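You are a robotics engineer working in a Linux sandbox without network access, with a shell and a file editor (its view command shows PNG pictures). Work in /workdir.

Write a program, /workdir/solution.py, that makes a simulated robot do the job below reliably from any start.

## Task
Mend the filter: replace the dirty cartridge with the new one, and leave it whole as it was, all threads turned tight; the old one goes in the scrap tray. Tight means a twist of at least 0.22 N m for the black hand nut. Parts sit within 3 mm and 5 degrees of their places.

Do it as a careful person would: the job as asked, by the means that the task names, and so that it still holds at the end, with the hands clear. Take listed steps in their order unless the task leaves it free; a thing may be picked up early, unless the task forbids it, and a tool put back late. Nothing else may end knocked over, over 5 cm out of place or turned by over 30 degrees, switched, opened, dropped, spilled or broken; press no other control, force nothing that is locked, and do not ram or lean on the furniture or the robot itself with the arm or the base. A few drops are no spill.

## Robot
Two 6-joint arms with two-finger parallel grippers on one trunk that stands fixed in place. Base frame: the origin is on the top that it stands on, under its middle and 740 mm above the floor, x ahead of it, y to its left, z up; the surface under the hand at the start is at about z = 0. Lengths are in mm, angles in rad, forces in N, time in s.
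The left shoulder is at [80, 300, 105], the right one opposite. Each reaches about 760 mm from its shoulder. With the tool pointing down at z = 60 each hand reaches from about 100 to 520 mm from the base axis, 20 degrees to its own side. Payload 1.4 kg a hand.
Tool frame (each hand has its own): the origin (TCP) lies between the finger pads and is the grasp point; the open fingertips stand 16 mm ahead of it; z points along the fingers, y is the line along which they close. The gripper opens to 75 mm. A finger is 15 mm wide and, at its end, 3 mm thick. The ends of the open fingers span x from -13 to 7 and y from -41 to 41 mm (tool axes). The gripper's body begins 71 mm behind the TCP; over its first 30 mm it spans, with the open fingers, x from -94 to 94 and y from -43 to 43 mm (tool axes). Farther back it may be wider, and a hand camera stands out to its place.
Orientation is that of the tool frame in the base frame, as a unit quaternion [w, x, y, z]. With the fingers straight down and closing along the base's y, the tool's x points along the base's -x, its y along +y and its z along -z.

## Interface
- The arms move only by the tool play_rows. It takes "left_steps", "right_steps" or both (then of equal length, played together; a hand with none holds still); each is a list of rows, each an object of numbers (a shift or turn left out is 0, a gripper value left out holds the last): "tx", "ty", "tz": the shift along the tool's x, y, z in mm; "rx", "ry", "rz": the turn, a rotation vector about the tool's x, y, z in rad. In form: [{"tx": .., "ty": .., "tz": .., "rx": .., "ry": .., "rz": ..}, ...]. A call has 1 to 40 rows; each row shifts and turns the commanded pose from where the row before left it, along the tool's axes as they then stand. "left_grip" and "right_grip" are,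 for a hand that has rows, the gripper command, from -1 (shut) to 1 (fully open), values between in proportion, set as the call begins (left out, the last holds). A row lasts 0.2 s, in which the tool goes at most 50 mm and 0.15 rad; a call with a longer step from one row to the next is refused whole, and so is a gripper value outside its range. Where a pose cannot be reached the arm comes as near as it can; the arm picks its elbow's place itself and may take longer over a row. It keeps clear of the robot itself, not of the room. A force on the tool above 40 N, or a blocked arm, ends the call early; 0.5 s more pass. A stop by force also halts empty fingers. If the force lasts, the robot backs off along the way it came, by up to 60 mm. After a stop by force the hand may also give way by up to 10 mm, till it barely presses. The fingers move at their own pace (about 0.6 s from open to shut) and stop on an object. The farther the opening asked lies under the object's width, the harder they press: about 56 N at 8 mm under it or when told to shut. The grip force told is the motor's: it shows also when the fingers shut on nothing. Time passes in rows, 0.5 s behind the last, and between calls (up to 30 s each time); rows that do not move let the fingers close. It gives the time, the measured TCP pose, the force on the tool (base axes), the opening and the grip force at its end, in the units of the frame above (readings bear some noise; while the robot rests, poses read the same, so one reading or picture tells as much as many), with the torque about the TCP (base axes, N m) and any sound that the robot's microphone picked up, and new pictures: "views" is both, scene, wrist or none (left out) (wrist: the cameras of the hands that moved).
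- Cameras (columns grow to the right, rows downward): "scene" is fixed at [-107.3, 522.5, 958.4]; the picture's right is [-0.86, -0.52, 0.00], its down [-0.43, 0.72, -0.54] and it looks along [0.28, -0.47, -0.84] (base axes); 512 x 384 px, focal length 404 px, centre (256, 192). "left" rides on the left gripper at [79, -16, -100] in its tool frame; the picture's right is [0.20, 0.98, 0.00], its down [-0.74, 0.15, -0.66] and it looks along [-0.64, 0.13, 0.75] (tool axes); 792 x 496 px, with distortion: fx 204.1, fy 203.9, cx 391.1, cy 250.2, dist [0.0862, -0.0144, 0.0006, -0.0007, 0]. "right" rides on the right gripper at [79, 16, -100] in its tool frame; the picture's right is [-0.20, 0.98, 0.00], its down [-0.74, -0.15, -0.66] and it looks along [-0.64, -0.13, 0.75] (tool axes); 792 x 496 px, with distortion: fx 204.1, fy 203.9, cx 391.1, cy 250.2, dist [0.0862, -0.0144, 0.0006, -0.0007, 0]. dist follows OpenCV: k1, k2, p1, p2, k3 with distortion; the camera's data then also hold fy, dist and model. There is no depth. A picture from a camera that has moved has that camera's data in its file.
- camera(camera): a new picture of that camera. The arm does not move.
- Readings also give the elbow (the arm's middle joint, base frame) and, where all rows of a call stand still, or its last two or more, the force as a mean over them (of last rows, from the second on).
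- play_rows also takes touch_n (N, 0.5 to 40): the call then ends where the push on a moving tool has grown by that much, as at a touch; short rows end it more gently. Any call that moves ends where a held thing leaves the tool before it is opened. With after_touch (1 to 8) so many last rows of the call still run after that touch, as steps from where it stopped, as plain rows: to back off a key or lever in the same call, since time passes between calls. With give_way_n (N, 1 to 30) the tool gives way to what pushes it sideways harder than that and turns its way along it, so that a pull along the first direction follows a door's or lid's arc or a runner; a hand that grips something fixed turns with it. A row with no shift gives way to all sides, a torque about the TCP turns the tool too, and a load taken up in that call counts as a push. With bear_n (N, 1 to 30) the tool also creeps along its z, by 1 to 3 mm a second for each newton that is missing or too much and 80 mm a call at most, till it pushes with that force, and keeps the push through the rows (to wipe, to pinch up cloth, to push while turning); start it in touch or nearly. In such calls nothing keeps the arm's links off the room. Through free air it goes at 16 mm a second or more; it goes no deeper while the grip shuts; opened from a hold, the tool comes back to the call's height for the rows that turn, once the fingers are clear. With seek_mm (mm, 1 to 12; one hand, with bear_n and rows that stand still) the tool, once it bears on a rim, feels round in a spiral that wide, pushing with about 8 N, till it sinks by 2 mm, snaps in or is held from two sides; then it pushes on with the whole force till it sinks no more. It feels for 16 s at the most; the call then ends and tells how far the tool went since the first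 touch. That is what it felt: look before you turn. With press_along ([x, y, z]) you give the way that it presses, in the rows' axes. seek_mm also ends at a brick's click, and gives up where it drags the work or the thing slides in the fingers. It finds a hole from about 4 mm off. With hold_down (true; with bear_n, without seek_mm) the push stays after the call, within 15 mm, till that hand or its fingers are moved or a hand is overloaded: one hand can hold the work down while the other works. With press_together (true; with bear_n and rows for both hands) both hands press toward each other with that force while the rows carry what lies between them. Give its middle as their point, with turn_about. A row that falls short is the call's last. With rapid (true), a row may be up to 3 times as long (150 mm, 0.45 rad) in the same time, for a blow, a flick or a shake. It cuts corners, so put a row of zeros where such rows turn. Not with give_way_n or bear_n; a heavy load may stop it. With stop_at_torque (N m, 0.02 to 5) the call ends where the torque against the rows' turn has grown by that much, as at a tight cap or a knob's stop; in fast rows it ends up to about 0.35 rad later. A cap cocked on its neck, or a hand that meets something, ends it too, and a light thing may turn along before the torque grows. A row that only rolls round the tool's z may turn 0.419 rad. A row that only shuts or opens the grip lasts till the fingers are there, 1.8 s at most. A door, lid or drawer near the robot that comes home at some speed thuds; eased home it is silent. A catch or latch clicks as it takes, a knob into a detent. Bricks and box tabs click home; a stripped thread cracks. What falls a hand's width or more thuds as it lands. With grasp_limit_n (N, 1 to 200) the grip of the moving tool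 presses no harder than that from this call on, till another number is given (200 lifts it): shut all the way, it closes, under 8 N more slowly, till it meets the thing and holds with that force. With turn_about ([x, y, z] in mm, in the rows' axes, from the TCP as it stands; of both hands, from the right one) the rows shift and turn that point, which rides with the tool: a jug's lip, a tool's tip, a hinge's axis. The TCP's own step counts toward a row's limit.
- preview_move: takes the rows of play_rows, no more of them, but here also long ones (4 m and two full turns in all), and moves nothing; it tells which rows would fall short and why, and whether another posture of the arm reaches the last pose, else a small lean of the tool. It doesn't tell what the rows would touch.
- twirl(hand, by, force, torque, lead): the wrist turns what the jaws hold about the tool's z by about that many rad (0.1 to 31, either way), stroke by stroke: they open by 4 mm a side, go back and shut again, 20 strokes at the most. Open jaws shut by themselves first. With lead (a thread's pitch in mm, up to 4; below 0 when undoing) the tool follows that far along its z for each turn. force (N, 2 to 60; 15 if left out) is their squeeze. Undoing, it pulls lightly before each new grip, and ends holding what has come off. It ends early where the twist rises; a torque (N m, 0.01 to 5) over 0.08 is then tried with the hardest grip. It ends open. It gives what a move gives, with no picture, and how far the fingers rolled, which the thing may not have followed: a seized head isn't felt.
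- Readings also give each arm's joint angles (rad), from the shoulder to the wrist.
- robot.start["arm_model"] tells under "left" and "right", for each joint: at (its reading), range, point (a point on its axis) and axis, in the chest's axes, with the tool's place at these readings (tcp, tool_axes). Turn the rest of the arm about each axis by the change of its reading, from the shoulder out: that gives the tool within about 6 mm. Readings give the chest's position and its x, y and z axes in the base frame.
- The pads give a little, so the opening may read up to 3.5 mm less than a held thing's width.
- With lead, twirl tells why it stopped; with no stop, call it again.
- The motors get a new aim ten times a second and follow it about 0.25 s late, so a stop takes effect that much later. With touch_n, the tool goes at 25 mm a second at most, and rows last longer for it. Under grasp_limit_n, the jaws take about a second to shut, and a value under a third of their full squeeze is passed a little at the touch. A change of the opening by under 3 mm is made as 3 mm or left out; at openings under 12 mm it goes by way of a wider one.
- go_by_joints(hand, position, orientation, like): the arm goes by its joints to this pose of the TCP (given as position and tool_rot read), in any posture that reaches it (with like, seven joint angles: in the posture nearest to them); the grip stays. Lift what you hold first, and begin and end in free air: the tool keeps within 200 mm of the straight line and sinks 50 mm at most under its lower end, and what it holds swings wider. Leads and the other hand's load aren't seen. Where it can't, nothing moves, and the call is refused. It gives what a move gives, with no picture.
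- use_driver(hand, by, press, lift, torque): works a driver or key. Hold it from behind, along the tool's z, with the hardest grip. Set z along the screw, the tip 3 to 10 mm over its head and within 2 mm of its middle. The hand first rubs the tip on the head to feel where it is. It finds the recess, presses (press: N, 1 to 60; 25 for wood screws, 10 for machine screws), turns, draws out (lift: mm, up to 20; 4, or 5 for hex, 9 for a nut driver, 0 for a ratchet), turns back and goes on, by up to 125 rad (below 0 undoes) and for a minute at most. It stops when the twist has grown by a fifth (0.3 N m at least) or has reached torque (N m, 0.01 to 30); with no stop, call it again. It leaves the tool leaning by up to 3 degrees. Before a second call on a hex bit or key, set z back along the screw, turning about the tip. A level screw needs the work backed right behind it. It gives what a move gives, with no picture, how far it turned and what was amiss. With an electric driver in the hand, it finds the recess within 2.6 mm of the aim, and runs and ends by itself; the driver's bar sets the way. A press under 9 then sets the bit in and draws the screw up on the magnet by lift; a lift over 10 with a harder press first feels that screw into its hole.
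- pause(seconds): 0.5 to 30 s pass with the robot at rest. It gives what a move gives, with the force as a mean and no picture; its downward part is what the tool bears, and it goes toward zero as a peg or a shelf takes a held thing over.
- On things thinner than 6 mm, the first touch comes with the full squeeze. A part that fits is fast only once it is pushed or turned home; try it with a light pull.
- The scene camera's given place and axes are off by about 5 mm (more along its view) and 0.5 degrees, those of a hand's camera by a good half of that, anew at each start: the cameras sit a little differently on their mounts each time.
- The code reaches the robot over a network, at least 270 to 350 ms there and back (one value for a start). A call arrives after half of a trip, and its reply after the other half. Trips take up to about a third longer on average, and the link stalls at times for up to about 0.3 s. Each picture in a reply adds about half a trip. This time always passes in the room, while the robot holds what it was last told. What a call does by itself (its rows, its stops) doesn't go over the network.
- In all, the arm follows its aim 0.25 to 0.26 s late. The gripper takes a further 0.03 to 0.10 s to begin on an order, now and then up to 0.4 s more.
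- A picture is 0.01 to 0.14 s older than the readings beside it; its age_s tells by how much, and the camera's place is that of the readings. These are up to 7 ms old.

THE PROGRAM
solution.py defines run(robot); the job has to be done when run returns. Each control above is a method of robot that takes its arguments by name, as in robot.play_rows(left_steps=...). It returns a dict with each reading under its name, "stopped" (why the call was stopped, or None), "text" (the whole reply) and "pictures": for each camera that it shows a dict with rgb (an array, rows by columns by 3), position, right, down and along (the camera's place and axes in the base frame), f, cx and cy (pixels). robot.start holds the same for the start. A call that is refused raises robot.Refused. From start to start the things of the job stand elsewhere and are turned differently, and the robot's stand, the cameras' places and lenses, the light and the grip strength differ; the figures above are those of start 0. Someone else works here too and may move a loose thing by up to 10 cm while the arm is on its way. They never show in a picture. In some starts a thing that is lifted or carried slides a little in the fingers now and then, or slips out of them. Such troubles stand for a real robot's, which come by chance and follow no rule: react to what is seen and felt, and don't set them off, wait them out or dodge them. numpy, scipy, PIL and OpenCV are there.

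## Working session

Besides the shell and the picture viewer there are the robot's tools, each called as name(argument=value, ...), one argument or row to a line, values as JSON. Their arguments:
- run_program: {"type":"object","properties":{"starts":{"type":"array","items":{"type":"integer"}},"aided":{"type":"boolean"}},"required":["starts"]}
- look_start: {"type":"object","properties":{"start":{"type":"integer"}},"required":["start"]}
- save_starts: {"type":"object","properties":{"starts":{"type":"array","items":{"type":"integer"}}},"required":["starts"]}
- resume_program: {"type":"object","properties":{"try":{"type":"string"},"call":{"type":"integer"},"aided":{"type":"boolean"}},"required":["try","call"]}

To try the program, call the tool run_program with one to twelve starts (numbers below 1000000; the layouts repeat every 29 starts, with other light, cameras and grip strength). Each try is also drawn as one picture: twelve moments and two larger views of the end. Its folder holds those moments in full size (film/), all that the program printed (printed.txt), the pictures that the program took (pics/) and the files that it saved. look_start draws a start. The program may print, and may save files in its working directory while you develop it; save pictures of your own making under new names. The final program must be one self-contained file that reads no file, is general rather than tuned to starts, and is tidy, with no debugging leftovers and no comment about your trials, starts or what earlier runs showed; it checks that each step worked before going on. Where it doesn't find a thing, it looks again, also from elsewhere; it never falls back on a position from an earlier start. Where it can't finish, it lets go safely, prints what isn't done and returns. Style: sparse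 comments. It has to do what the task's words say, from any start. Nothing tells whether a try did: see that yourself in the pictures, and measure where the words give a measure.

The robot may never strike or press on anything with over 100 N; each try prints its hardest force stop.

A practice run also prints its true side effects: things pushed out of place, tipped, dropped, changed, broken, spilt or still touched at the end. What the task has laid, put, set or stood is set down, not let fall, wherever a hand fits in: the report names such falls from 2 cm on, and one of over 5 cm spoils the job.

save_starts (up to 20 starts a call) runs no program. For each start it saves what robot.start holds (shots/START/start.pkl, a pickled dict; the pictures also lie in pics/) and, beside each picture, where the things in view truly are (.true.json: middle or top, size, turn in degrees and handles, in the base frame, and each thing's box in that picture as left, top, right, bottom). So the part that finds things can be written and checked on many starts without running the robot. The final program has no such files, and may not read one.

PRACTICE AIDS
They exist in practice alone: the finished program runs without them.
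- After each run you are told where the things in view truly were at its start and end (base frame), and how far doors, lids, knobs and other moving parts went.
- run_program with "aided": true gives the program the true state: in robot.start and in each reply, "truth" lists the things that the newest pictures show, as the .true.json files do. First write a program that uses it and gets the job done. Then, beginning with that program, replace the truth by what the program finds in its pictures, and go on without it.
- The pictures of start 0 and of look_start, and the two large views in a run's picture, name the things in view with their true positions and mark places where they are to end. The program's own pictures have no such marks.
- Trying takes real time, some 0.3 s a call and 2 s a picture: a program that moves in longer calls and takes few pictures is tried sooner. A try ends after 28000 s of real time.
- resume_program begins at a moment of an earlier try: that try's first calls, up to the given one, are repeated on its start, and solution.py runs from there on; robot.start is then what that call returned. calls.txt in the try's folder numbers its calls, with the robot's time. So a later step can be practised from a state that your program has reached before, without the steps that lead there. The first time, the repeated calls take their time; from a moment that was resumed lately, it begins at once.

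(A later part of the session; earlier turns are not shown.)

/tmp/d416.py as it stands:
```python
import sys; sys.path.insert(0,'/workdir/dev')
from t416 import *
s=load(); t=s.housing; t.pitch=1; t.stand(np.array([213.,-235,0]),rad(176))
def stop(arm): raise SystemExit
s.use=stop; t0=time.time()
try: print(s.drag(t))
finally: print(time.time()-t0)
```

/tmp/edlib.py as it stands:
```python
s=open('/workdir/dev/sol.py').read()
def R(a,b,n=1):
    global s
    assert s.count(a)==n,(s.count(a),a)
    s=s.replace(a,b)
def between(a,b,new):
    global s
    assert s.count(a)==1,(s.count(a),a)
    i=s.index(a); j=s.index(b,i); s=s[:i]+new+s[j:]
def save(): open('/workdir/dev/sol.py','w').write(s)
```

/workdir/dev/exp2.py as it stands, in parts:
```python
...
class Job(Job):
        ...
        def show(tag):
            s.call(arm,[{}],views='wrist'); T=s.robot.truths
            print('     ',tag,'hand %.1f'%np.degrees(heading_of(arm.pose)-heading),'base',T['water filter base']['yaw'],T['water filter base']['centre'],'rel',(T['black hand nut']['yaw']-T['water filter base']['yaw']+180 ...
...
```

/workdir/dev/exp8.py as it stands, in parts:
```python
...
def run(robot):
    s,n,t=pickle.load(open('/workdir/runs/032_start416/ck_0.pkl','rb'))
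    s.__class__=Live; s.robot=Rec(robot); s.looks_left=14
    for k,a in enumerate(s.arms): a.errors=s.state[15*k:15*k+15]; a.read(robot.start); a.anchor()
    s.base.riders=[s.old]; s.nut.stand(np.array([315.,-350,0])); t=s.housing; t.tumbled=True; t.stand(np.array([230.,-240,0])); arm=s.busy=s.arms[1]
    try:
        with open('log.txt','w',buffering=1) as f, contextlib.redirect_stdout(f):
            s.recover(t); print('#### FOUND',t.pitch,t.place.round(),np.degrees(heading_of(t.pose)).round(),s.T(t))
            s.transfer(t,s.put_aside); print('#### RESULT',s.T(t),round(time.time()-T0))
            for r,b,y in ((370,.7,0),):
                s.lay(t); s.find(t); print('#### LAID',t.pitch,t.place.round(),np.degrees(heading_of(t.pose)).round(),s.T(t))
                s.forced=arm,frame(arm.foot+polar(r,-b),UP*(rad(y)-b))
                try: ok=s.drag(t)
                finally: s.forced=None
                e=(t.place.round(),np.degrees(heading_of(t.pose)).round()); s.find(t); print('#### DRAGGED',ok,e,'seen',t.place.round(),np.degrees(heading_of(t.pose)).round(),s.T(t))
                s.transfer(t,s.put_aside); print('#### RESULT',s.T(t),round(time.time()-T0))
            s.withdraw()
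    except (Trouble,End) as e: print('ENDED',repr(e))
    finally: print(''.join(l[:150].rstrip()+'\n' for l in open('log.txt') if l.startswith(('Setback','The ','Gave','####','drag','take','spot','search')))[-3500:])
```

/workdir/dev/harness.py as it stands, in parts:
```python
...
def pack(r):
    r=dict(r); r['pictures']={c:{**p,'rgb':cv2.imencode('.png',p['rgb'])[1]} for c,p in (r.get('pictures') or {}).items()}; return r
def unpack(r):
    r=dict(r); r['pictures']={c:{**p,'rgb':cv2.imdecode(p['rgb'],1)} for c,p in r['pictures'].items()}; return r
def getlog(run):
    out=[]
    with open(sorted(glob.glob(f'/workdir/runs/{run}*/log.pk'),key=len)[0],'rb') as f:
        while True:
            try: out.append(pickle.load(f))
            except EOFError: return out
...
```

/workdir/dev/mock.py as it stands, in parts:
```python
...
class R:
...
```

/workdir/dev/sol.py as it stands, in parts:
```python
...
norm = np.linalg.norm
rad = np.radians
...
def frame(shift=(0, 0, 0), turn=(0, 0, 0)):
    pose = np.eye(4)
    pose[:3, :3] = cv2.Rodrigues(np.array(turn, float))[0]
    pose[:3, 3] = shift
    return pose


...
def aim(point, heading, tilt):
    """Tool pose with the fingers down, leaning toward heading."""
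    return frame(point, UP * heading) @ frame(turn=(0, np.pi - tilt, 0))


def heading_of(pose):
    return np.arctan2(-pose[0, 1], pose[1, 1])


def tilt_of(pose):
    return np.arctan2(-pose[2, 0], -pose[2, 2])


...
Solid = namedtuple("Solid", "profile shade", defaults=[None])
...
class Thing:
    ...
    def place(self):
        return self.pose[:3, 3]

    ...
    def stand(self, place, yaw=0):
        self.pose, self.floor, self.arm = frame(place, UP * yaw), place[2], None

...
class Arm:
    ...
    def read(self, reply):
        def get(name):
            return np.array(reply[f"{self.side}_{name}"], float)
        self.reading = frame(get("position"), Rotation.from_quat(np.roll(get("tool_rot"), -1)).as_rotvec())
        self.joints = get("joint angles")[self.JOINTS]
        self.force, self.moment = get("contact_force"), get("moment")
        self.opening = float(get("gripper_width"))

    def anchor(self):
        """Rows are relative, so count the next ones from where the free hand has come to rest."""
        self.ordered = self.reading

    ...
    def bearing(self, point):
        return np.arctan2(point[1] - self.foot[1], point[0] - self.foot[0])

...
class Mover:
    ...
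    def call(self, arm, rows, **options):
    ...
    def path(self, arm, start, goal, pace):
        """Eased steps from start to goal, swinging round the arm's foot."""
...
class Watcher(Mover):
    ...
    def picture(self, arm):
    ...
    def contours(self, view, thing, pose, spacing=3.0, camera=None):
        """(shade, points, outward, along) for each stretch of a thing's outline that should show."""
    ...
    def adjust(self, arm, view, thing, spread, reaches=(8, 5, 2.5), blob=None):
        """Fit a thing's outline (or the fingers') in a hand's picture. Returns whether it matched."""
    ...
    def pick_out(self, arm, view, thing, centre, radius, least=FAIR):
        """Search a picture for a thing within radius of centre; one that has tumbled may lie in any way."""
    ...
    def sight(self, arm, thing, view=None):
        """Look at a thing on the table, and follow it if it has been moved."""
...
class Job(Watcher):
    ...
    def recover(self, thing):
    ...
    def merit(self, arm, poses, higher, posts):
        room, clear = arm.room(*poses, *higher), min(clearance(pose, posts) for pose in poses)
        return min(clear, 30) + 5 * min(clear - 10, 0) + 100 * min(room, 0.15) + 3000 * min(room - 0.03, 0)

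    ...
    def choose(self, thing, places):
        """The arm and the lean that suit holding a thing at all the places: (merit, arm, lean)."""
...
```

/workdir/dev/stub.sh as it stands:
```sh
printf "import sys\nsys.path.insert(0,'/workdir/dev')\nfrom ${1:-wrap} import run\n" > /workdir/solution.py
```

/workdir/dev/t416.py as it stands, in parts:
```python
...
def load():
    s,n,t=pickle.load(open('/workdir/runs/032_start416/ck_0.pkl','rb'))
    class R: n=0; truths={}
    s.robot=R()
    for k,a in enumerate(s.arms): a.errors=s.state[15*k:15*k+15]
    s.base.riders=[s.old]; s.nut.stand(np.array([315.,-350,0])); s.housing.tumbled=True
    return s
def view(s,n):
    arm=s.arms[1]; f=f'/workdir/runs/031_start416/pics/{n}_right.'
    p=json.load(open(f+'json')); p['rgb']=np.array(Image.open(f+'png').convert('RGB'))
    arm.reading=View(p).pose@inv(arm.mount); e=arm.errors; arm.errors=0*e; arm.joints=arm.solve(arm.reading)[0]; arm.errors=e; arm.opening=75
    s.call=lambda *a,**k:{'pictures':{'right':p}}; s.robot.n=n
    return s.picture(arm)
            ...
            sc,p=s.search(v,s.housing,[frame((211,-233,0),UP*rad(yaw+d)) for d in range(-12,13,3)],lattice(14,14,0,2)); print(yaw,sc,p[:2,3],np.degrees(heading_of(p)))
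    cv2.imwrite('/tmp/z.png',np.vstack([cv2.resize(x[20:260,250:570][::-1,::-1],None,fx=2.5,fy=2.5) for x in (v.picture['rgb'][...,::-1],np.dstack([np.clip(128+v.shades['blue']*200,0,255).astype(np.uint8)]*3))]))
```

```bash
cd /tmp && python - <<'EOF'
from edlib import *
R('''                return joints, np.minimum(joints - self.limits[:, 0], self.limits[:, 1] - joints).min()
''','''                low, high = self.bounds
                return joints, min(*(joints - low), *(high - joints))
''')
R('''    def solve(self, pose, joints=None):
''','''    @property
    def bounds(self):
        """The motor angles between which each joint is in its range, both as it reads and as it truly stands."""
        return self.limits[:, 0] - np.minimum(self.errors[:6], 0), self.limits[:, 1] - np.maximum(self.errors[:6], 0)

    def solve(self, pose, joints=None):
''')
R('''        joints, orders = arm.joints, []
''','''        joints, (low, high), orders = arm.joints, arm.bounds, []
''')
R("np.clip(joints, *(arm.limits + (0.025, -0.025)).T)","np.clip(joints, low + 0.025, high - 0.025)")
R("            if room < -0.04:\n","            if room < -0.12:\n")
save()
EOF
cd /workdir/dev && python - <<'EOF'
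s=open('exp8.py').read()
s=s.replace("            s.recover(t); print","            s.call(arm,[{'ry':-.1}]*4+[{}]*2); arm.anchor(); print('#### OUT',arm.joints,arm.moment,np.degrees(tilt_of(arm.pose)))\n            s.recover(t); print")
open('exp8.py','w').write(s)
EOF
python - <<'EOF'
import sys; sys.path.insert(0,'/workdir/dev')
from sol import *
print(np.degrees(tilt_of(aim((0,0,0),0,0)@frame(turn=(0,-.4,0)))))
EOF
(OMP_NUM_THREADS=1 OPENBLAS_NUM_THREADS=1 timeout 100 python mock.py 0 2 4 6 8 10 12 > /tmp/m1.txt 2>&1 & OMP_NUM_THREADS=1 OPENBLAS_NUM_THREADS=1 timeout 100 python mock.py 1 3 5 7 9 11 13 > /tmp/m2.txt 2>&1; wait); grep -hE "##|Set|GAVE|Error" /tmp/m[12].txt | cut -c1-90; cp sol.py sol_035.py; sh stub.sh exp8
```

```text
22.918311805232936
```

```bash
cd /workdir/dev && cat /tmp/m1.txt | head; time (OMP_NUM_THREADS=1 OPENBLAS_NUM_THREADS=1 timeout 60 python -u mock.py 0 | cut -c1-120)
```

```text
## 0 calls 310 rows 3173 pics 76 room 0.07 gap 25 take off the nut [ 236. -119.  188.] 24s
    take nut pitch 0 True right [197. -86. 144.] tilt 26.0 turn 0.0 merit 41 spout 62
    spot [ 275. -447.    0.] 325 45 lean 26 turn 0.0
    take housing pitch 0 True right [197. -86.  30.] tilt 35.0 turn 0.0 merit 42 spout 62
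    spot [ 167. -509.    0.] 308 45 lean 35 turn 0.0
    take dirty cartridge pitch 0 True left [197. -86.  30.] tilt 30.0 turn 0.0 merit 39 spout 62
    take new cartridge pitch 0 True right [ 295. -248.    0.] tilt 30.0 turn 0.0 merit 40 spout 62
    take housing pitch 0 True right [ 167. -509.    0.] tilt 35.0 turn -0.0 merit 42 spout 62
    take nut pitch 0 True right [ 275. -447.    0.] tilt 26.0 turn -0.0 merit 41 spout 62
real	0m23.992s
user	0m23.942s
sys	0m0.040s
```

```bash
cd /workdir/dev && (OMP_NUM_THREADS=1 OPENBLAS_NUM_THREADS=1 nohup python -u mock.py $(seq 1 28) > /tmp/m1.txt 2>&1 &) ; cat ../solution.py
```

```text
import sys
sys.path.insert(0,'/workdir/dev')
from exp8 import run
```

resume_program(
  try="031_start416",
  call=195,
  aided=true,
)

```text
start 416: the program ran to its end; ended at 980 s after 112 calls; force stops 0; side effects: wf housing is still touched; picture: runs/035_start416/film.png
truly, at the start (base frame, mm): water filter base middle [225.0, 11.0, 76.0], turned -74.0 degrees; cartridge middle [193.0, -159.0, 45.0], turned 7.0 degrees; clear filter housing middle [218.0, -29.0, 87.0], turned -74.0 degrees; black hand nut middle [218.0, -29.0, 153.0], turned -74.0 degrees; dirty cartridge middle [218.0, -29.0, 75.0], turned -74.0 degrees; scrap top [255.0, 330.0, 4.0], turned -90.0 degrees; scrap tray middle [255.0, 330.0, 15.0], turned -90.0 degrees; leaflet middle [469.0, -30.0, 133.0], turned -86.0 degrees
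truly, at the end (base frame, mm): water filter base middle [225.0, 11.0, 76.0], turned -74.0 degrees; cartridge middle [193.0, -157.0, 45.0], turned 7.0 degrees; clear filter housing middle [298.0, -263.0, 42.0], turned 126.0 degrees; black hand nut middle [315.0, -350.0, 9.0], turned -89.0 degrees; dirty cartridge middle [218.0, -29.0, 75.0], turned -74.0 degrees; scrap top [255.0, 330.0, 4.0], turned -90.0 degrees; scrap tray middle [255.0, 330.0, 15.0], turned -90.0 degrees; leaflet middle [469.0, -30.0, 133.0], turned -86.0 degrees
), (0.66, [281.0, -253.0], -66, 1)]
search housing [(0.28, [262.0, -272.0], 0, 0), (0.74, [308.0, -257.0], -141, 1)]
take housing pitch 1 True right [ 308. -256.    1.] tilt 45.0 turn 0.52 merit 36 spout 71
search housing [(0.16, [229.0, -284.0], 0, 0), (0.73, [266.0, -271.0], -2, 1)]
take housing pitch 1 True right [ 257. -284.    1.] tilt -10.0 turn 0.21 merit 26 spout 71
search housing [(0.18, [349.0, -220.0], 0, 0), (0.56, [274.0, -246.0], -64, 1)]
Setback with the housing: it is not seen where it stood
search housing [(0.36, [275.0, -243.0], 0, 0), (0.66, [279.0, -250.0], -68, 1)]
search housing [(0.28, [260.0, -270.0], 0, 0), (0.75, [306.0, -254.0], -141, 1)]
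take housing pitch 1 True right [ 306. -254.    1.] tilt 45.0 turn 0.5 merit 38 spout 71
search housing [(0.18, [232.0, -269.0], 0, 0), (0.72, [260.0, -271.0], 2, 1)]
take housing pitch 1 True right [ 252. -284.    1.] tilt -10.0 turn 0.28 merit 29 spout 71
search housing [(0.23, [358.0, -215.0], 0, 0), (0.57, [272.0, -247.0], -67, 1)]
Setback with the housing: it is not seen where it stood
search housing [(0.34, [274.0, -245.0], 0, 0), (0.74, [297.0, -259.0], -144, 1)]
take housing pitch 1 True right [ 296. -259.    1.] tilt 45.0 turn 0.46 merit 30 spout 71
search housing [(0.24, [263.0, -362.0], 0, 0), (0.73, [261.0, -269.0], -4, 1)]
take housing pitch 1 True right [ 251. -281.    1.] tilt -10.0 turn 0.15 merit 29 spout 71
search housing [(0.18, [358.0, -213.0], 0, 0), (0.56, [271.0, -244.0], -69, 1)]
Setback with the housing: it is not seen where it stood
search housing [(0.34, [273.0, -245.0], 0, 0), (0.75, [296.0, -259.0], -146, 1)]
take housing pitch 1 True right [ 295. -258.    1.] tilt 45.0 turn 0.45 merit 28 spout 71
search housing [(0.19, [255.0, -378.0], 0, 0), (0.74, [261.0, -265.0], -10, 1)]
take housing pitch 1 True right [ 252. -277.    1.] tilt -10.0 turn 0.06 merit 27 spout 71
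search housing [(0.2, [349.0, -213.0], 0, 0), (0.56, [272.0, -243.0], -71, 1)]
Setback with the housing: it is not seen where it stood
search housing [(0.37, [281.0, -257.0], 0, 0), (0.72, [307.0, -273.0], -146, 1)]
take housing pitch 1 True right [ 305. -271.    1.] tilt 45.0 turn 0.51 merit 35 spout 71
search housing [(0.22, [268.0, -370.0], 0, 0), (0.75, [266.0, -282.0], -4, 1)]
take housing pitch 1 True right [ 260. -293.    1.] tilt -10.0 turn 0.18 merit 23 spout 71
search housing [(0.19, [354.0, -218.0], 0, 0), (0.56, [279.0, -256.0], -69, 1)]
Setback with the housing: it is not seen where it stood
```

```bash
cd /workdir/dev && cp final_031.py ../solution.py; grep -hE "##|Set|GAVE|Error" /tmp/m1.txt | awk '{printf "%s:%s ",$2,$10} END{print ""}'; grep -cE "Set|GAVE|Error" /tmp/m1.txt; head -42 ../runs/035_start416/log.txt | cut -c1-175; python - <<'EOF'
from harness import *
L=getlog('035_start416')
ims=[]
for i,(n,k,r) in enumerate(L):
    if r['pictures'] and 0<i and len(ims)<9:
        p=list(unpack(r)['pictures'].values())[0]; im=np.ascontiguousarray(p['rgb'][:340,150:650][::-1,::-1,::-1]); cv2.putText(im,str(i),(5,25),0,.8,(255,0,255),2); ims.append(im)
cv2.imwrite('/tmp/z.png',np.vstack([np.hstack(ims[k:k+3]) for k in (0,3,6)]))
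EOF
```

```text
1:0.03 2:0.04 3:0.03 4:0.03 5:0.03 6:0.04 7:0.04 8:0.04 9:0.04 10:0.07 11:0.04 12:0.04 13:0.05 14:0.03 15:0.03 16:0.03 17:0.03 18:0.05 19:0.03 20:0.03 21:0.03 22:0.03 23:0.03 24:0.04 25:0.05 26:0.02 27:0.04 28:0.04 
0
1 t509 r 6  p [ 269.6 -248.8  159. ] h-0.27 F [1.2 0.7 2. ] M [0.   0.09 0.01] w 74.5 0.0 
#### OUT [ 0.35 -0.34  1.91  1.23  1.72  0.41] [0.   0.09 0.01] 10.316161800344732
2 t510 r 2 {'grip': 1.0} p [ 269.6 -248.8  159. ] h-0.27 F [ 1.5 -0.3  2.4] M [ 0.    0.06 -0.03] w 74.5 0.2 
3 t512 r 4  p [ 271.3 -248.1  187.3] h-0.27 F [-1.3 -1.2 -2. ] M [-0.01 -0.03 -0.01] w 74.5 0.0 
4 t514 r 8  p [ 220.3 -233.7  200.5] h-0.01 F [-0.7 -2.1 -1.2] M [-0.04  0.02 -0.01] w 74.5 0.0 
search housing [(0.33, [335.0, -208.0], 0, 0), (0.63, [214.0, -235.0], 178, 1)]
5   see housing n 55 match 0.98 med 0.14 surprise 5 at [ 213.6 -235.7    0.6] tilt [ 0.5 -0. ] truth [211.0, -233.0, 42.0] -7.0 90 
#### FOUND 1 [ 214. -236.    1.] 177.0 ([211.0, -233.0, 42.0], 86.0, 90)
drag housing right -26 [ 211. -236.   77.] [15. -3. 54.] [ 252. -238.   77.]
6 t530 r 8 {'grip': 1.0} p [ 211.3 -232.9  176.6] h-0.44 F [0.2 0.4 1.1] M [ 0.02 -0.02  0.01] w 74.5 0.0 
search housing [(0.42, [328.0, -199.0], 0, 0), (0.72, [214.0, -237.0], 176, 1)]
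7   see housing n 85 match 0.99 med 0.21 surprise 5 at [ 212.7 -236.6    0.8] tilt [ 0.5 -0. ] truth [211.0, -233.0, 42.0] -7.0 90 
8 t542 r 21 {'touch_n': 6} p [ 209.2 -235.7   77. ] h-0.47 F [-1.6 -1.6 -0.7] M [ 0.   -0.05  0.05] w 75.0 2.0 stopped in row 21 (right hand): the force on the tool changed by
9 t543 r 2  p [ 209.3 -235.7   77.1] h-0.47 F [-0.5 -0.3 -1.7] M [0.09 0.01 0.05] w 75.0 1.8 
10 t545 r 1 {'touch_n': 6} p [ 209.6 -236.    77. ] h-0.47 F [-1.2 -0.1  0.4] M [-0.01  0.    0.02] w 75.0 2.2 stopped in row 1 (right hand): the force on the tool changed by 
11 t546 r 2  p [ 209.8 -236.8   78.3] h-0.46 F [1.4 2.4 0.8] M [-0.02  0.09  0.05] w 74.5 0.1 
12 t548 r 2 {'grasp_limit_n': 15, 'grip': -1.0} p [ 209.6 -236.3   78.2] h-0.46 F [ 0.2 -0.9  2.7] M [0.04 0.12 0.03] w 73.3 9.0 
13 t555 r 30  p [ 243.6 -239.2   81.6] h0.58 F [-5.2 -0.7 17.8] M [-0.09  0.48 -0.32] w 65.0 11.3 
14 t556 r 2 {'grip': 1.0} p [ 246.6 -238.    78.8] h0.61 F [-2.9  1.1  2.7] M [ 0.01  0.18 -0.09] w 75.0 0.7 
15 t558 r 5  p [ 251.5 -237.4  122.4] h0.63 F [-0.2 -0.1 -2.4] M [ 0.04 -0.03  0.02] w 74.8 0.1 
take housing pitch 1 True right [ 254. -236.    1.] tilt 35.0 turn 0.63 merit 14 spout 71
16 t561 r 12 {'grip': 1.0} p [ 218.1 -286.7  155.9] h0.88 F [-0.3 -0.7  1.6] M [-0.01  0.02  0.06] w 74.8 0.2 
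search housing [(0.42, [354.0, -258.0], 0, 0), (0.72, [189.0, -287.0], 41, 1)]
17   see housing n 47 match 1.00 med 0.11 surprise 3 at [ 186.2 -289.3    2.8] tilt [-0.1 -0.1] truth [237.0, -241.0, 42.0] -7.0 90 
take housing pitch 1 True right [ 186. -289.    3.] tilt -10.0 turn 0.63 merit -82 spout 71
18 t573 r 15 {'grip': 1.0} p [ 229.4 -249.6  124.5] h0.42 F [-0.7 -1.4 -2. ] M [ 0.05 -0.02  0.1 ] w 74.8 0.1 
19 t574 r 2  p [ 227.6 -252.9   90.9] h0.44 F [0.2 0.7 0.8] M [-0.01  0.02 -0.01] w 74.8 0.0 
search housing [(0.23, [231.0, -226.0], 0, 0), (0.77, [235.0, -243.0], -139, 1)]
20   see housing n 114 match 0.96 med 0.19 surprise 3 at [ 234.8 -243.6    0.4] tilt [0.3 0.2] truth [237.0, -241.0, 42.0] -7.0 90 
drag housing right 22 [ 233. -245.   77.] [15. 41. 41.] [ 273. -245.   77.]
21 t583 r 9 {'grip': 1.0} p [ 233.2 -246.3  187.1] h0.41 F [0.6 0.6 1.9] M [ 0.    0.04 -0.01] w 74.8 0.0 
search housing [(0.33, [342.0, -221.0], 0, 0), (0.79, [240.0, -243.0], -139, 1)]
22   see housing n 82 match 1.00 med 0.17 surprise 2 at [ 239.6 -243.2    1.1] tilt [0.2 0.2] truth [237.0, -241.0, 42.0] -7.0 90 
23 t596 r 23 {'touch_n': 6} p [ 236.2 -244.3   77.1] h0.41 F [1.2 0.5 3.5] M [0.03 0.08 0.02] w 75.0 0.8 stopped in row 23 (right hand): the force on the tool changed by as mu
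24 t597 r 2  p [ 236.6 -244.7   76.9] h0.41 F [-2.3 -0.7  1.2] M [-0.03  0.04 -0.04] w 75.0 1.0 
25 t598 r 1 {'touch_n': 6} p [ 236.7 -244.7   76.9] h0.41 F [-1.5 -1.3  0.9] M [ 0.04 -0.04  0.03] w 75.0 0.6 stopped in row 1 (right hand): the force on the tool changed by a
26 t600 r 2  p [ 236.8 -244.7   76.9] h0.41 F [-1.8 -1.1  2.3] M [-0.05  0.07  0.04] w 75.0 1.0 
27 t601 r 2 {'grasp_limit_n': 15, 'grip': -1.0} p [ 236.7 -244.7   76.9] h0.41 F [0.3 0.  3.4] M [-0.09  0.1  -0.03] w 74.7 13.8 
28 t603 r 5  p [ 264.9 -245.4   76.3] h0.45 F [-3.2  0.   1.3] M [ 0.04  0.15 -0.01] w 74.7 14.2 
29 t604 r 2 {'grip': 1.0} p [ 265.3 -245.1   76.4] h0.45 F [-3.2 -1.   1.5] M [ 0.03  0.12 -0.02] w 74.7 13.6 
30 t606 r 5  p [ 272.2 -243.7  120.2] h0.45 F [-0.1  0.1 -1.7] M [ 0.04  0.02 -0.02] w 75.0 0.1 
take housing pitch 1 True right [ 275. -244.    0.] tilt -25.0 turn -2.69 merit 13 spout 71
```

View /tmp/z.png

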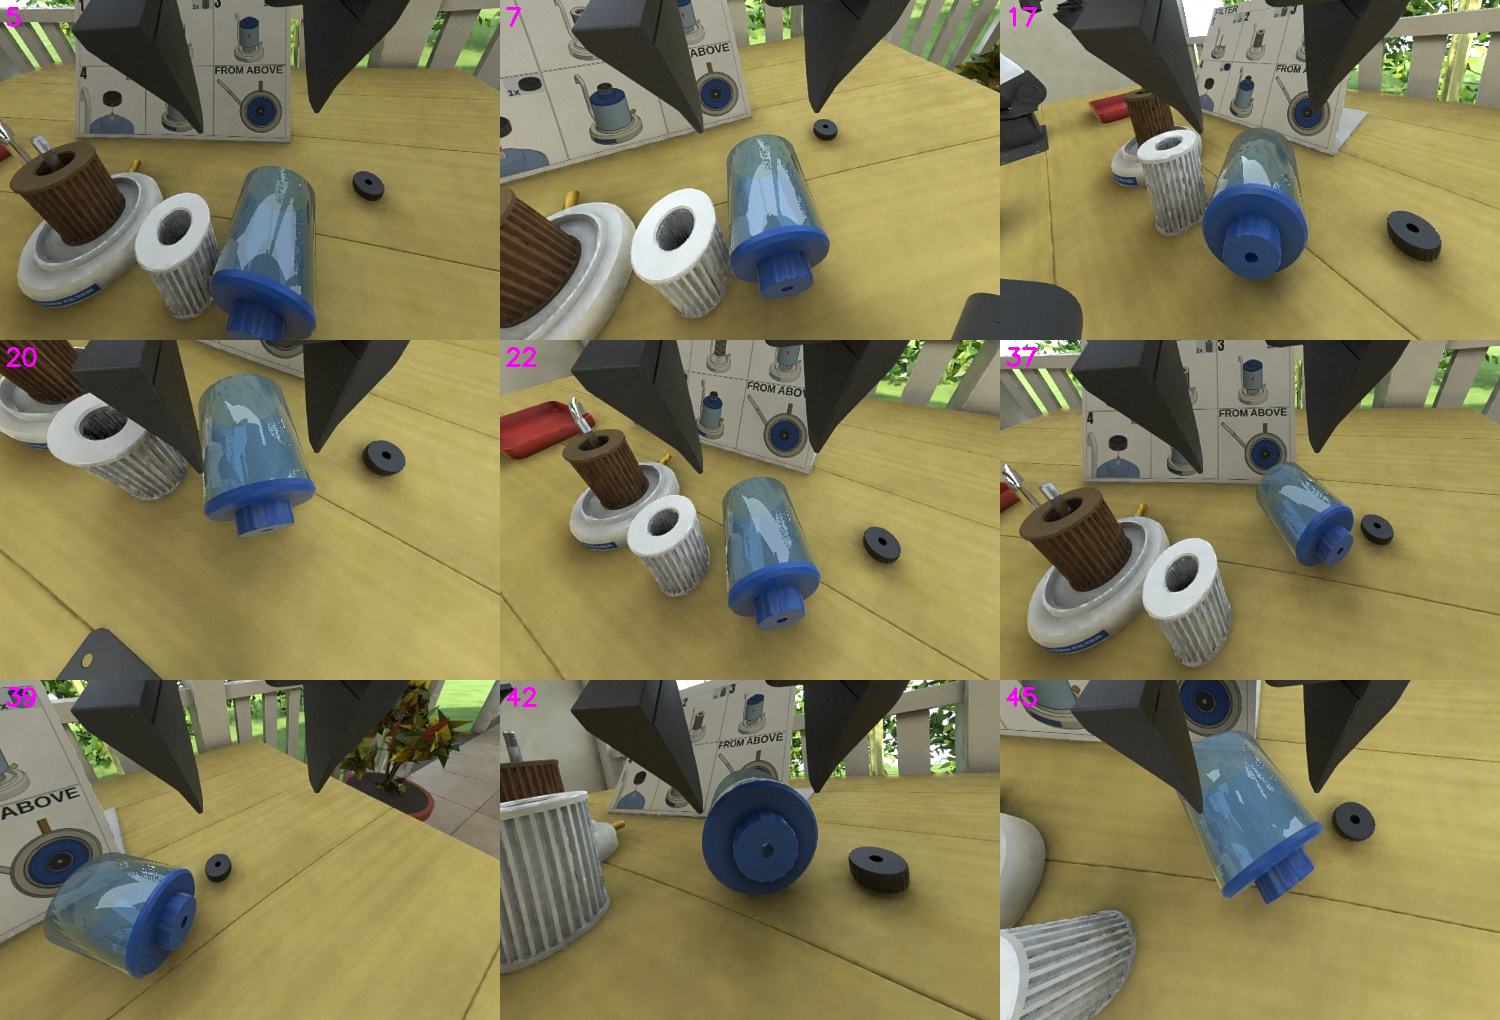

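```bash
cd /tmp && python - <<'EOF'
from edlib import *
R('''Solid([(41.5, 0), (41.5, 92.4)]), Solid([(42, 92.5), (42, 95.4), (38.2, 99.6)], "blue"),''','''Solid([(41.5, 0), (41.5, 92.4)], "clear"), Solid([(42, 92.5), (42, 95.4), (38.2, 99.6)], "blue"),''')
R('''            if not solid.shade or solid.shade == "hole" and abs(eye[2] - solid.profile[0][1]) < 0.25 * norm(eye[:2]):
                continue
''','''            edge_on = abs(eye[2] - solid.profile[0][1]) < 0.25 * norm(eye[:2])
            if not solid.shade or solid.shade == "hole" and edge_on or solid.shade == "clear" and not thing.pitch:
                continue
''')
R('''                       "blue": (b - r) / light,
''','''                       "blue": (b - r) / light,
                       "clear": (b - r) / light,
''')
save()
EOF
cd /workdir/dev; sed -n 43,52p ../runs/035_start416/log.txt | cut -c1-210; cat > t35.py <<'EOF'
from t416 import *
L=getlog('035_start416'); T=None
for i,(n,k,r) in enumerate(L[:60]):
    for t in r.get('truth') or []:
        if 'housing' in t['name']: T=t
    if r['pictures'] and i>0 and i%2==int(sys.argv[1]):
        s=load(); arm=s.arms[1]; r=unpack(r); arm.read(r); s.call=lambda *a,**k:r; s.robot.n=i; s.robot.truths={T['name']:T}
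        v=s.picture(arm); t0=time.time(); ok=s.pick_out(arm,v,s.housing,np.array([*T['centre'][:2],0.])+(20,10,0),130); print('   ',i,ok,ok and round(np.degrees(heading_of(s.housing.pose))),'%.0fs'%(time.time()-t0))
EOF
(OMP_NUM_THREADS=1 OPENBLAS_NUM_THREADS=1 python t35.py 0 > /tmp/a0 2>&1 & OMP_NUM_THREADS=1 OPENBLAS_NUM_THREADS=1 python t35.py 1 > /tmp/a1 2>&1; wait); cat /tmp/a0 /tmp/a1 | cut -c1-150
```

```text
31 t615 r 40 {'grip': 1.0} p [ 233.2 -282.8  118.8] h-2.29 F [-0.5 -1.7  2.6] M [0.   0.16 0.17] w 74.8 0.0 
32 t616 r 5 {'grip': 1.0} p [ 233.7 -283.4  118.4] h-2.30 F [-0.4 -0.5  2.1] M [-0.03  0.13  0.05] w 75.0 0.1 
33 t617 r 2  p [ 233.7 -283.4  118.4] h-2.30 F [ 0.2 -0.6  1.9] M [-0.05  0.17  0.04] w 74.8 0.0 
Setback with the housing: the right arm met something
34 t619 r 2 {'grip': 1.0} p [ 233.7 -283.4  118.4] h-2.30 F [ 0.9 -0.4  0.9] M [-0.05  0.18  0.05] w 74.8 0.0 
35 t620 r 3  p [ 233.8 -284.8  133.9] h-2.30 F [ 0.9  1.6 -1.1] M [-0.07  0.   -0.02] w 75.0 0.1 
36 t629 r 39  p [ 223.4 -230.1  202.4] h-0.01 F [-0.1  1.5  2.8] M [ 0.03 -0.04 -0.06] w 75.0 0.0 
search housing [(0.35, [281.0, -249.0], 0, 0), (0.66, [284.0, -256.0], -60, 1)]
37   see housing n 25 match 0.52 med 0.50 surprise 2 at [ 279.4 -254.     1.1] tilt [ 0. -0.] truth [302.0, -258.0, 42.0] -17.0 90 FAIL
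38 t644 r 17  p [ 221.8 -368.6  199.2] h0.02 F [ 0.5 -1.6  1.9] M [ 0.03 -0.02  0.06] w 75.0 0.1 
search housing [(0.22, [326.0, -231.0], 0, 0), (0.77, [235.0, -243.0], -139, 1)]
20   see housing n 113 match 0.95 med 0.20 surprise 5 at [ 234.6 -243.5    0.6] tilt [0.3 0.3] truth [237.0, -241.0, 42.0] -7.0 90 
    20 True -139 5s
search housing [(0.32, [343.0, -220.0], 0, 0), (0.78, [240.0, -243.0], -139, 1)]
22   see housing n 82 match 1.00 med 0.17 surprise 5 at [ 239.3 -243.1    1.5] tilt [0.3 0.3] truth [237.0, -241.0, 42.0] -7.0 90 
    22 True -139 6s
search housing [(0.21, [238.0, -274.0], 0, 0), (0.73, [272.0, -274.0], 0, 1)]
42   see housing n 49 match 0.92 med 0.16 surprise 14 at [ 260.1 -287.8    1.8] tilt [-0.1 -0. ] truth [302.0, -258.0, 42.0] -17.0 90 
    42 True 18 7s
search housing [(0.19, [314.0, -227.0], 0, 0), (0.77, [300.0, -261.0], -141, 1)]
52   see housing n 66 match 0.97 med 0.25 surprise 2 at [ 300.5 -259.5    1.8] tilt [0. 0.] truth [300.0, -257.0, 42.0] -17.0 90 
    52 True -140 4s
search housing [(0.18, [349.0, -216.0], 0, 0), (0.57, [275.0, -247.0], -66, 1)]
58   see housing n 32 match 0.30 med 0.64 surprise 1 at [ 275.8 -245.8    1.3] tilt [ 0.  -0.1] truth [295.0, -252.0, 42.0] -17.0 90 FAIL
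    58 False False 5s
search housing [(0.33, [335.0, -208.0], 0, 0), (0.62, [215.0, -235.0], 178, 1)]
5   see housing n 55 match 0.98 med 0.14 surprise 5 at [ 213.6 -235.7    0.6] tilt [ 0.5 -0. ] truth [211.0, -233.0, 42.0] -7.0 90 
    5 True 177 6s
search housing [(0.42, [327.0, -199.0], 0, 0), (0.72, [213.0, -237.0], 176, 1)]
7   see housing n 85 match 0.99 med 0.22 surprise 6 at [ 212.6 -236.6    0.9] tilt [ 0.5 -0. ] truth [211.0, -233.0, 42.0] -7.0 90 
    7 True 177 6s
search housing [(0.43, [355.0, -257.0], 0, 0), (0.79, [244.0, -238.0], -139, 1)]
17   see housing n 95 match 1.00 med 0.13 surprise 6 at [ 242.2 -240.3    3. ] tilt [-0.1 -0.1] truth [237.0, -241.0, 42.0] -7.0 90 
    17 True -139 7s
search housing [(0.35, [281.0, -250.0], 0, 0), (0.65, [285.0, -255.0], -64, 1)]
37   see housing n 27 match 0.50 med 0.77 surprise 1 at [ 280.2 -255.     0.1] tilt [-0.1  0.1] truth [302.0, -258.0, 42.0] -17.0 90 FAIL
    37 False False 6s
search housing [(0.29, [246.0, -312.0], 0, 0), (0.73, [313.0, -259.0], -139, 1)]
39   see housing n 79 match 1.00 med 0.18 surprise 3 at [ 311.7 -259.3    2. ] tilt [-0.1 -0.1] truth [302.0, -258.0, 42.0] -17.0 90 
    39 True -140 5s
search housing [(0.13, [358.0, -190.0], 0, 0), (0.58, [277.0, -250.0], -64, 1)]
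45   see housing n 36 match 0.36 med 0.55 surprise 2 at [ 278.9 -249.1    1.8] tilt [ 0.  -0.1] truth [298.0, -255.0, 42.0] -18.0 90 FAIL
    45 False False 5s
search housing [(0.34, [279.0, -247.0], 0, 0), (0.66, [283.0, -254.0], -66, 1)]
49   see housing n 27 match 0.56 med 0.51 surprise 1 at [ 277.9 -254.6    0. ] tilt [-0.   0.1] truth [300.0, -257.0, 42.0] -17.0 90 
    49 True -60 6s
search housing [(0.21, [242.0, -118.0], 0, 0), (0.72, [276.0, -268.0], -11, 1)]
55   see housing n 48 match 1.00 med 0.19 surprise 18 at [ 261.4 -281.6    1.9] tilt [ 0. -0.] truth [300.0, -257.0, 42.0] -17.0 90 
    55 True 10 7s
```

```bash
cd /workdir/dev; sed -i 's/^    s.base.riders=\[s.old\]; s.nut.stand/    s.housing.own=(s.housing.own[0]._replace(shade="clear"),*s.housing.own[1:]); s.base.riders=[s.old]; s.nut.stand/' t416.py exp8.py; grep -c clear t416.py exp8.py; (OMP_NUM_THREADS=1 OPENBLAS_NUM_THREADS=1 python t35.py 0 > /tmp/a0 2>&1 & OMP_NUM_THREADS=1 OPENBLAS_NUM_THREADS=1 python t35.py 1 > /tmp/a1 2>&1; wait); cat /tmp/a0 /tmp/a1 | cut -c1-140 | grep -v "^    "; python - <<'EOF'
from harness import *
L=getlog('035_start416')
for i in (31,32): print(L[i][2]['right_joint angles'],[l[:300] for l in L[i][2]['text'].split('\n') if 'reach' in l or 'stopped' in l])
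EOF
```

```text
t416.py:1
exp8.py:1
search housing [(0.22, [326.0, -231.0], 0, 0), (0.79, [235.0, -243.0], -139, 1)]
20   see housing n 201 match 0.84 med 0.41 surprise 9 at [ 234.9 -243.7   -0.8] tilt [0.5 0.4] truth [237.0, -241.0, 42.0] -7.0 90 
search housing [(0.32, [343.0, -220.0], 0, 0), (0.81, [240.0, -243.0], -139, 1)]
22   see housing n 157 match 0.90 med 0.36 surprise 6 at [ 239.6 -243.1    0.1] tilt [0.4 0.3] truth [237.0, -241.0, 42.0] -7.0 90 
search housing [(0.21, [238.0, -274.0], 0, 0), (0.45, [278.0, -275.0], 5, 1)]
search housing [(0.19, [314.0, -227.0], 0, 0), (0.47, [301.0, -260.0], -139, 1)]
52   see housing n 186 match 0.48 med 0.64 surprise 0 at [ 300.5 -260.1    0.8] tilt [0. 0.] truth [300.0, -257.0, 42.0] -17.0 90 FAIL
search housing [(0.18, [349.0, -216.0], 0, 0), (0.72, [295.0, -255.0], -139, 1)]
58   see housing n 184 match 0.67 med 0.45 surprise 2 at [ 294.5 -255.    -0.7] tilt [0.2 0.2] truth [295.0, -252.0, 42.0] -17.0 90 
search housing [(0.33, [335.0, -208.0], 0, 0), (0.73, [214.0, -236.0], 176, 1)]
5   see housing n 130 match 0.75 med 0.38 surprise 5 at [ 213.8 -235.5   -0.2] tilt [ 0.5 -0. ] truth [211.0, -233.0, 42.0] -7.0 90 
search housing [(0.42, [327.0, -199.0], 0, 0), (0.76, [213.0, -237.0], 176, 1)]
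7   see housing n 162 match 0.86 med 0.39 surprise 7 at [ 212.7 -236.6    0.1] tilt [ 0.5 -0. ] truth [211.0, -233.0, 42.0] -7.0 90 
search housing [(0.43, [355.0, -257.0], 0, 0), (0.74, [244.0, -238.0], -139, 1)]
17   see housing n 178 match 0.94 med 0.23 surprise 13 at [ 241.9 -240.6    3.7] tilt [-0.3 -0.3] truth [237.0, -241.0, 42.0] -7.0 90 
search housing [(0.35, [281.0, -250.0], 0, 0), (0.71, [306.0, -261.0], -139, 1)]
37   see housing n 144 match 0.80 med 0.36 surprise 3 at [ 305.5 -261.3    0.1] tilt [0.3 0.2] truth [302.0, -258.0, 42.0] -17.0 90 
search housing [(0.29, [246.0, -312.0], 0, 0), (0.64, [312.0, -259.0], -139, 1)]
39   see housing n 130 match 0.73 med 0.24 surprise 7 at [ 310.7 -259.1    3.2] tilt [-0.2 -0.2] truth [302.0, -258.0, 42.0] -17.0 90 
search housing [(0.13, [358.0, -190.0], 0, 0), (0.71, [297.0, -257.0], -139, 1)]
45   see housing n 180 match 0.46 med 0.88 surprise 2 at [ 297.5 -257.5   -1.9] tilt [0.1 0.1] truth [298.0, -255.0, 42.0] -18.0 90 FAIL
search housing [(0.34, [279.0, -247.0], 0, 0), (0.72, [303.0, -260.0], -139, 1)]
49   see housing n 142 match 0.81 med 0.35 surprise 3 at [ 303.3 -260.5    0.2] tilt [0.3 0.2] truth [300.0, -257.0, 42.0] -17.0 90 
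search housing [(0.21, [242.0, -118.0], 0, 0), (0.47, [280.0, -271.0], -3, 1)]
55   see housing n 119 match 0.31 med 0.76 surprise 3 at [ 267.  -274.8    1.9] tilt [0.1 0. ] truth [300.0, -257.0, 42.0] -17.0 90 FAIL
[-0.681, -0.862, 0.0, 2.421, 1.304, 1.234, 1.552] []
[-0.681, -0.86, 0.0, 2.423, 1.3, 1.236, 1.562] ["right hand out of reach, approached as far as the arm can: row 1 (row 1: the arm would meet the robot's body; short by 2.0 mm and 0.052 rad)"]
```

```bash
cd /tmp && python - <<'EOF'
from edlib import *
R('''    def contours(self, view, thing, pose, spacing=3.0, camera=None):
        """(shade, points, outward, along) for each stretch of a thing's outline that should show."""
''','''    def contours(self, view, thing, pose, spacing=3.0, camera=None, faint=False):
        """(shade, points, outward, along) for each stretch of a thing's outline that should show; if faint, of clear parts too."""
''')
R('solid.shade == "clear" and not thing.pitch:','solid.shade == "clear" and not faint:')
R('''            for shade, points, outward, along in self.contours(view, thing, pose, 5 if view.focal[0] < 300 else 2.5):
''','''            for shade, points, outward, along in self.contours(view, thing, pose, spacing, faint=thing.pitch == 1):
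''')
R('''        best = (0.0, np.eye(4))
''','''        best, spacing = (0.0, np.eye(4)), 5 if view.focal[0] < 300 else 2.5
''')
R('''        seen = not thing.tumbled and any(self.adjust(arm, view, thing, spread, r) for r in ((8, 5, 2.5), (16, 10, 5, 2.5)))
''','''        doubtful = thing.tumbled and thing is self.nut  # its outline is much the same whichever way it lies
        seen = not doubtful and any(self.adjust(arm, view, thing, spread, r) for r in ((8, 5, 2.5), (16, 10, 5, 2.5)))
''')
R('''            options.append((self.merit(arm, poses, higher, posts) - 6 * abs(heading - arm.bearing(place)), heading))
''','''            twist = abs(heading - arm.bearing(place))
            options.append((self.merit(arm, poses, higher, posts) - 6 * twist - 500 * (twist > 2.1), heading))
''')
R("self.choose(thing, [thing.place])[0] > 10\n","self.choose(thing, [thing.place])[0] > 20\n")
save()
EOF
cd /workdir/dev; cat > t35.py <<'EOF'
from t416 import *
L=getlog('035_start416'); T=None
for i,(n,k,r) in enumerate(L[:60]):
    for t in r.get('truth') or []:
        if 'housing' in t['name']: T=t
    if r['pictures'] and i>0 and i%2==int(sys.argv[1]):
        s=load(); arm=s.arms[1]; r=unpack(r); arm.read(r); s.call=lambda *a,**k:r; s.robot.n=i; s.robot.truths={T['name']:T}
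        s.housing.pitch=1; s.housing.stand(np.array([*T['centre'][:2],0.])+(6,-5,0),rad(177 if i<10 else -143))
        v=s.picture(arm); ok=s.sight(arm,s.housing,v); print('>>',i,ok,s.housing.place.round(),T['centre'],round(np.degrees(heading_of(s.housing.pose))))
EOF
(OMP_NUM_THREADS=1 OPENBLAS_NUM_THREADS=1 python t35.py 0 > /tmp/a0 2>&1 & OMP_NUM_THREADS=1 OPENBLAS_NUM_THREADS=1 python t35.py 1 > /tmp/a1 2>&1; wait); cat /tmp/a0 /tmp/a1 | cut -c1-110 | grep -E ">>|FAIL|search|Error"; python /tmp/d416.py;  (for s in 1 2; do OMP_NUM_THREADS=1 OPENBLAS_NUM_THREADS=1 timeout 100 python mockf.py $s 28 housing > /tmp/mf$s.txt 2>&1 & done; wait); cat /tmp/mf[12].txt | cut -c1-3 | sort | uniq -c; cat /tmp/mf[12].txt | grep -E '^BAD|Error' | cut -c1-200
```

```text
>> 20 True [ 235. -244.    1.] [237.0, -241.0, 42.0] -139
>> 22 True [ 239. -243.    1.] [237.0, -241.0, 42.0] -139
>> 42 True [ 306. -261.    4.] [302.0, -258.0, 42.0] -140
>> 52 True [ 301. -260.    2.] [300.0, -257.0, 42.0] -140
>> 58 True [ 295. -255.    1.] [295.0, -252.0, 42.0] -140
>> 5 True [ 214. -236.    1.] [211.0, -233.0, 42.0] 177
>> 7 True [ 213. -237.    1.] [211.0, -233.0, 42.0] 177
>> 17 True [ 242. -241.    3.] [237.0, -241.0, 42.0] -139
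>> 37 True [ 305. -261.    2.] [302.0, -258.0, 42.0] -140
>> 39 True [ 312. -259.    2.] [302.0, -258.0, 42.0] -140
>> 45 True [ 298. -257.    2.] [298.0, -255.0, 42.0] -140
>> 49 True [ 302. -260.    2.] [300.0, -257.0, 42.0] -140
>> 55 True [ 304. -260.    4.] [300.0, -257.0, 42.0] -140
drag housing right -31 [ 210. -235.   76.] [15. -4. 53.] [ 291. -238.   76.]
0.4281630516052246
     32 OK 
```

```bash
cd /workdir/dev && sed -i 's/T0>780/T0>560/' exp8.py && cp sol.py sol_036.py && sh stub.sh exp8
```

```text
(no output)
```

resume_program(
  try="031_start416",
  call=195,
  aided=true,
)

```text
start 416: the program ran to its end; ended at 691 s after 64 calls; force stops 0; side effects: wf housing is still touched; picture: runs/036_start416/film.png
truly, at the start (base frame, mm): water filter base middle [225.0, 11.0, 76.0], turned -74.0 degrees; cartridge middle [193.0, -159.0, 45.0], turned 7.0 degrees; clear filter housing middle [218.0, -29.0, 87.0], turned -74.0 degrees; black hand nut middle [218.0, -29.0, 153.0], turned -74.0 degrees; dirty cartridge middle [218.0, -29.0, 75.0], turned -74.0 degrees; scrap top [255.0, 330.0, 4.0], turned -90.0 degrees; scrap tray middle [255.0, 330.0, 15.0], turned -90.0 degrees; leaflet middle [469.0, -30.0, 133.0], turned -86.0 degrees
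truly, at the end (base frame, mm): water filter base middle [225.0, 11.0, 76.0], turned -74.0 degrees; cartridge middle [193.0, -157.0, 45.0], turned 7.0 degrees; clear filter housing middle [297.0, -200.0, 72.0], turned -47.0 degrees; black hand nut middle [315.0, -350.0, 9.0], turned -89.0 degrees; dirty cartridge middle [218.0, -29.0, 75.0], turned -74.0 degrees; scrap top [255.0, 330.0, 4.0], turned -90.0 degrees; scrap tray middle [255.0, 330.0, 15.0], turned -90.0 degrees; leaflet middle [469.0, -30.0, 133.0], turned -86.0 degrees
ENDED Trouble('the right arm cannot reach [ 125. -478.  201.]')
#### OUT [ 0.35 -0.34  1.91  1.23  1.72  0.41] [0.   0.09 0.01] 10.316161800344732
search housing [(0.33, [335.0, -209.0], 0, 0), (0.72, [214.0, -236.0], 176, 1)]
#### FOUND 1 [ 214. -236.    1.] 177.0 ([211.0, -233.0, 42.0], 86.0, 90)
drag housing right -23 [ 211. -236.   77.] [15. -3. 54.] [ 292. -238.   77.]
take housing pitch 1 True right [ 294. -236.    1.] tilt 45.0 turn 0.68 merit 38 spout 71
search housing [(0.23, [309.0, -129.0], 0, 0), (0.52, [222.0, -270.0], 11, 1)]
take housing pitch 1 True right [ 209. -288.    3.] tilt -10.0 turn 0.45 merit 28 spout 71
search housing [(0.26, [266.0, -257.0], 0, 0), (0.72, [271.0, -261.0], -144, 1)]
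drag housing right 45 [ 269. -264.   77.] [15. 36. 65.] [ 270. -225.   77.]
take housing pitch 1 True right [ 271. -222.    0.] tilt 45.0 turn 0.78 merit 37 spout 71
spot [ 299. -199.    0.] 263 27 lean -49 turn -2.0
#### RESULT ([301.0, -197.0, 57.0], -47.0, 0) 304
take housing pitch 0 True right [ 301. -198.    2.] tilt 45.0 turn 0.0 merit 43 spout 71
#### lay -397 [ 114. -440.    0.]
```

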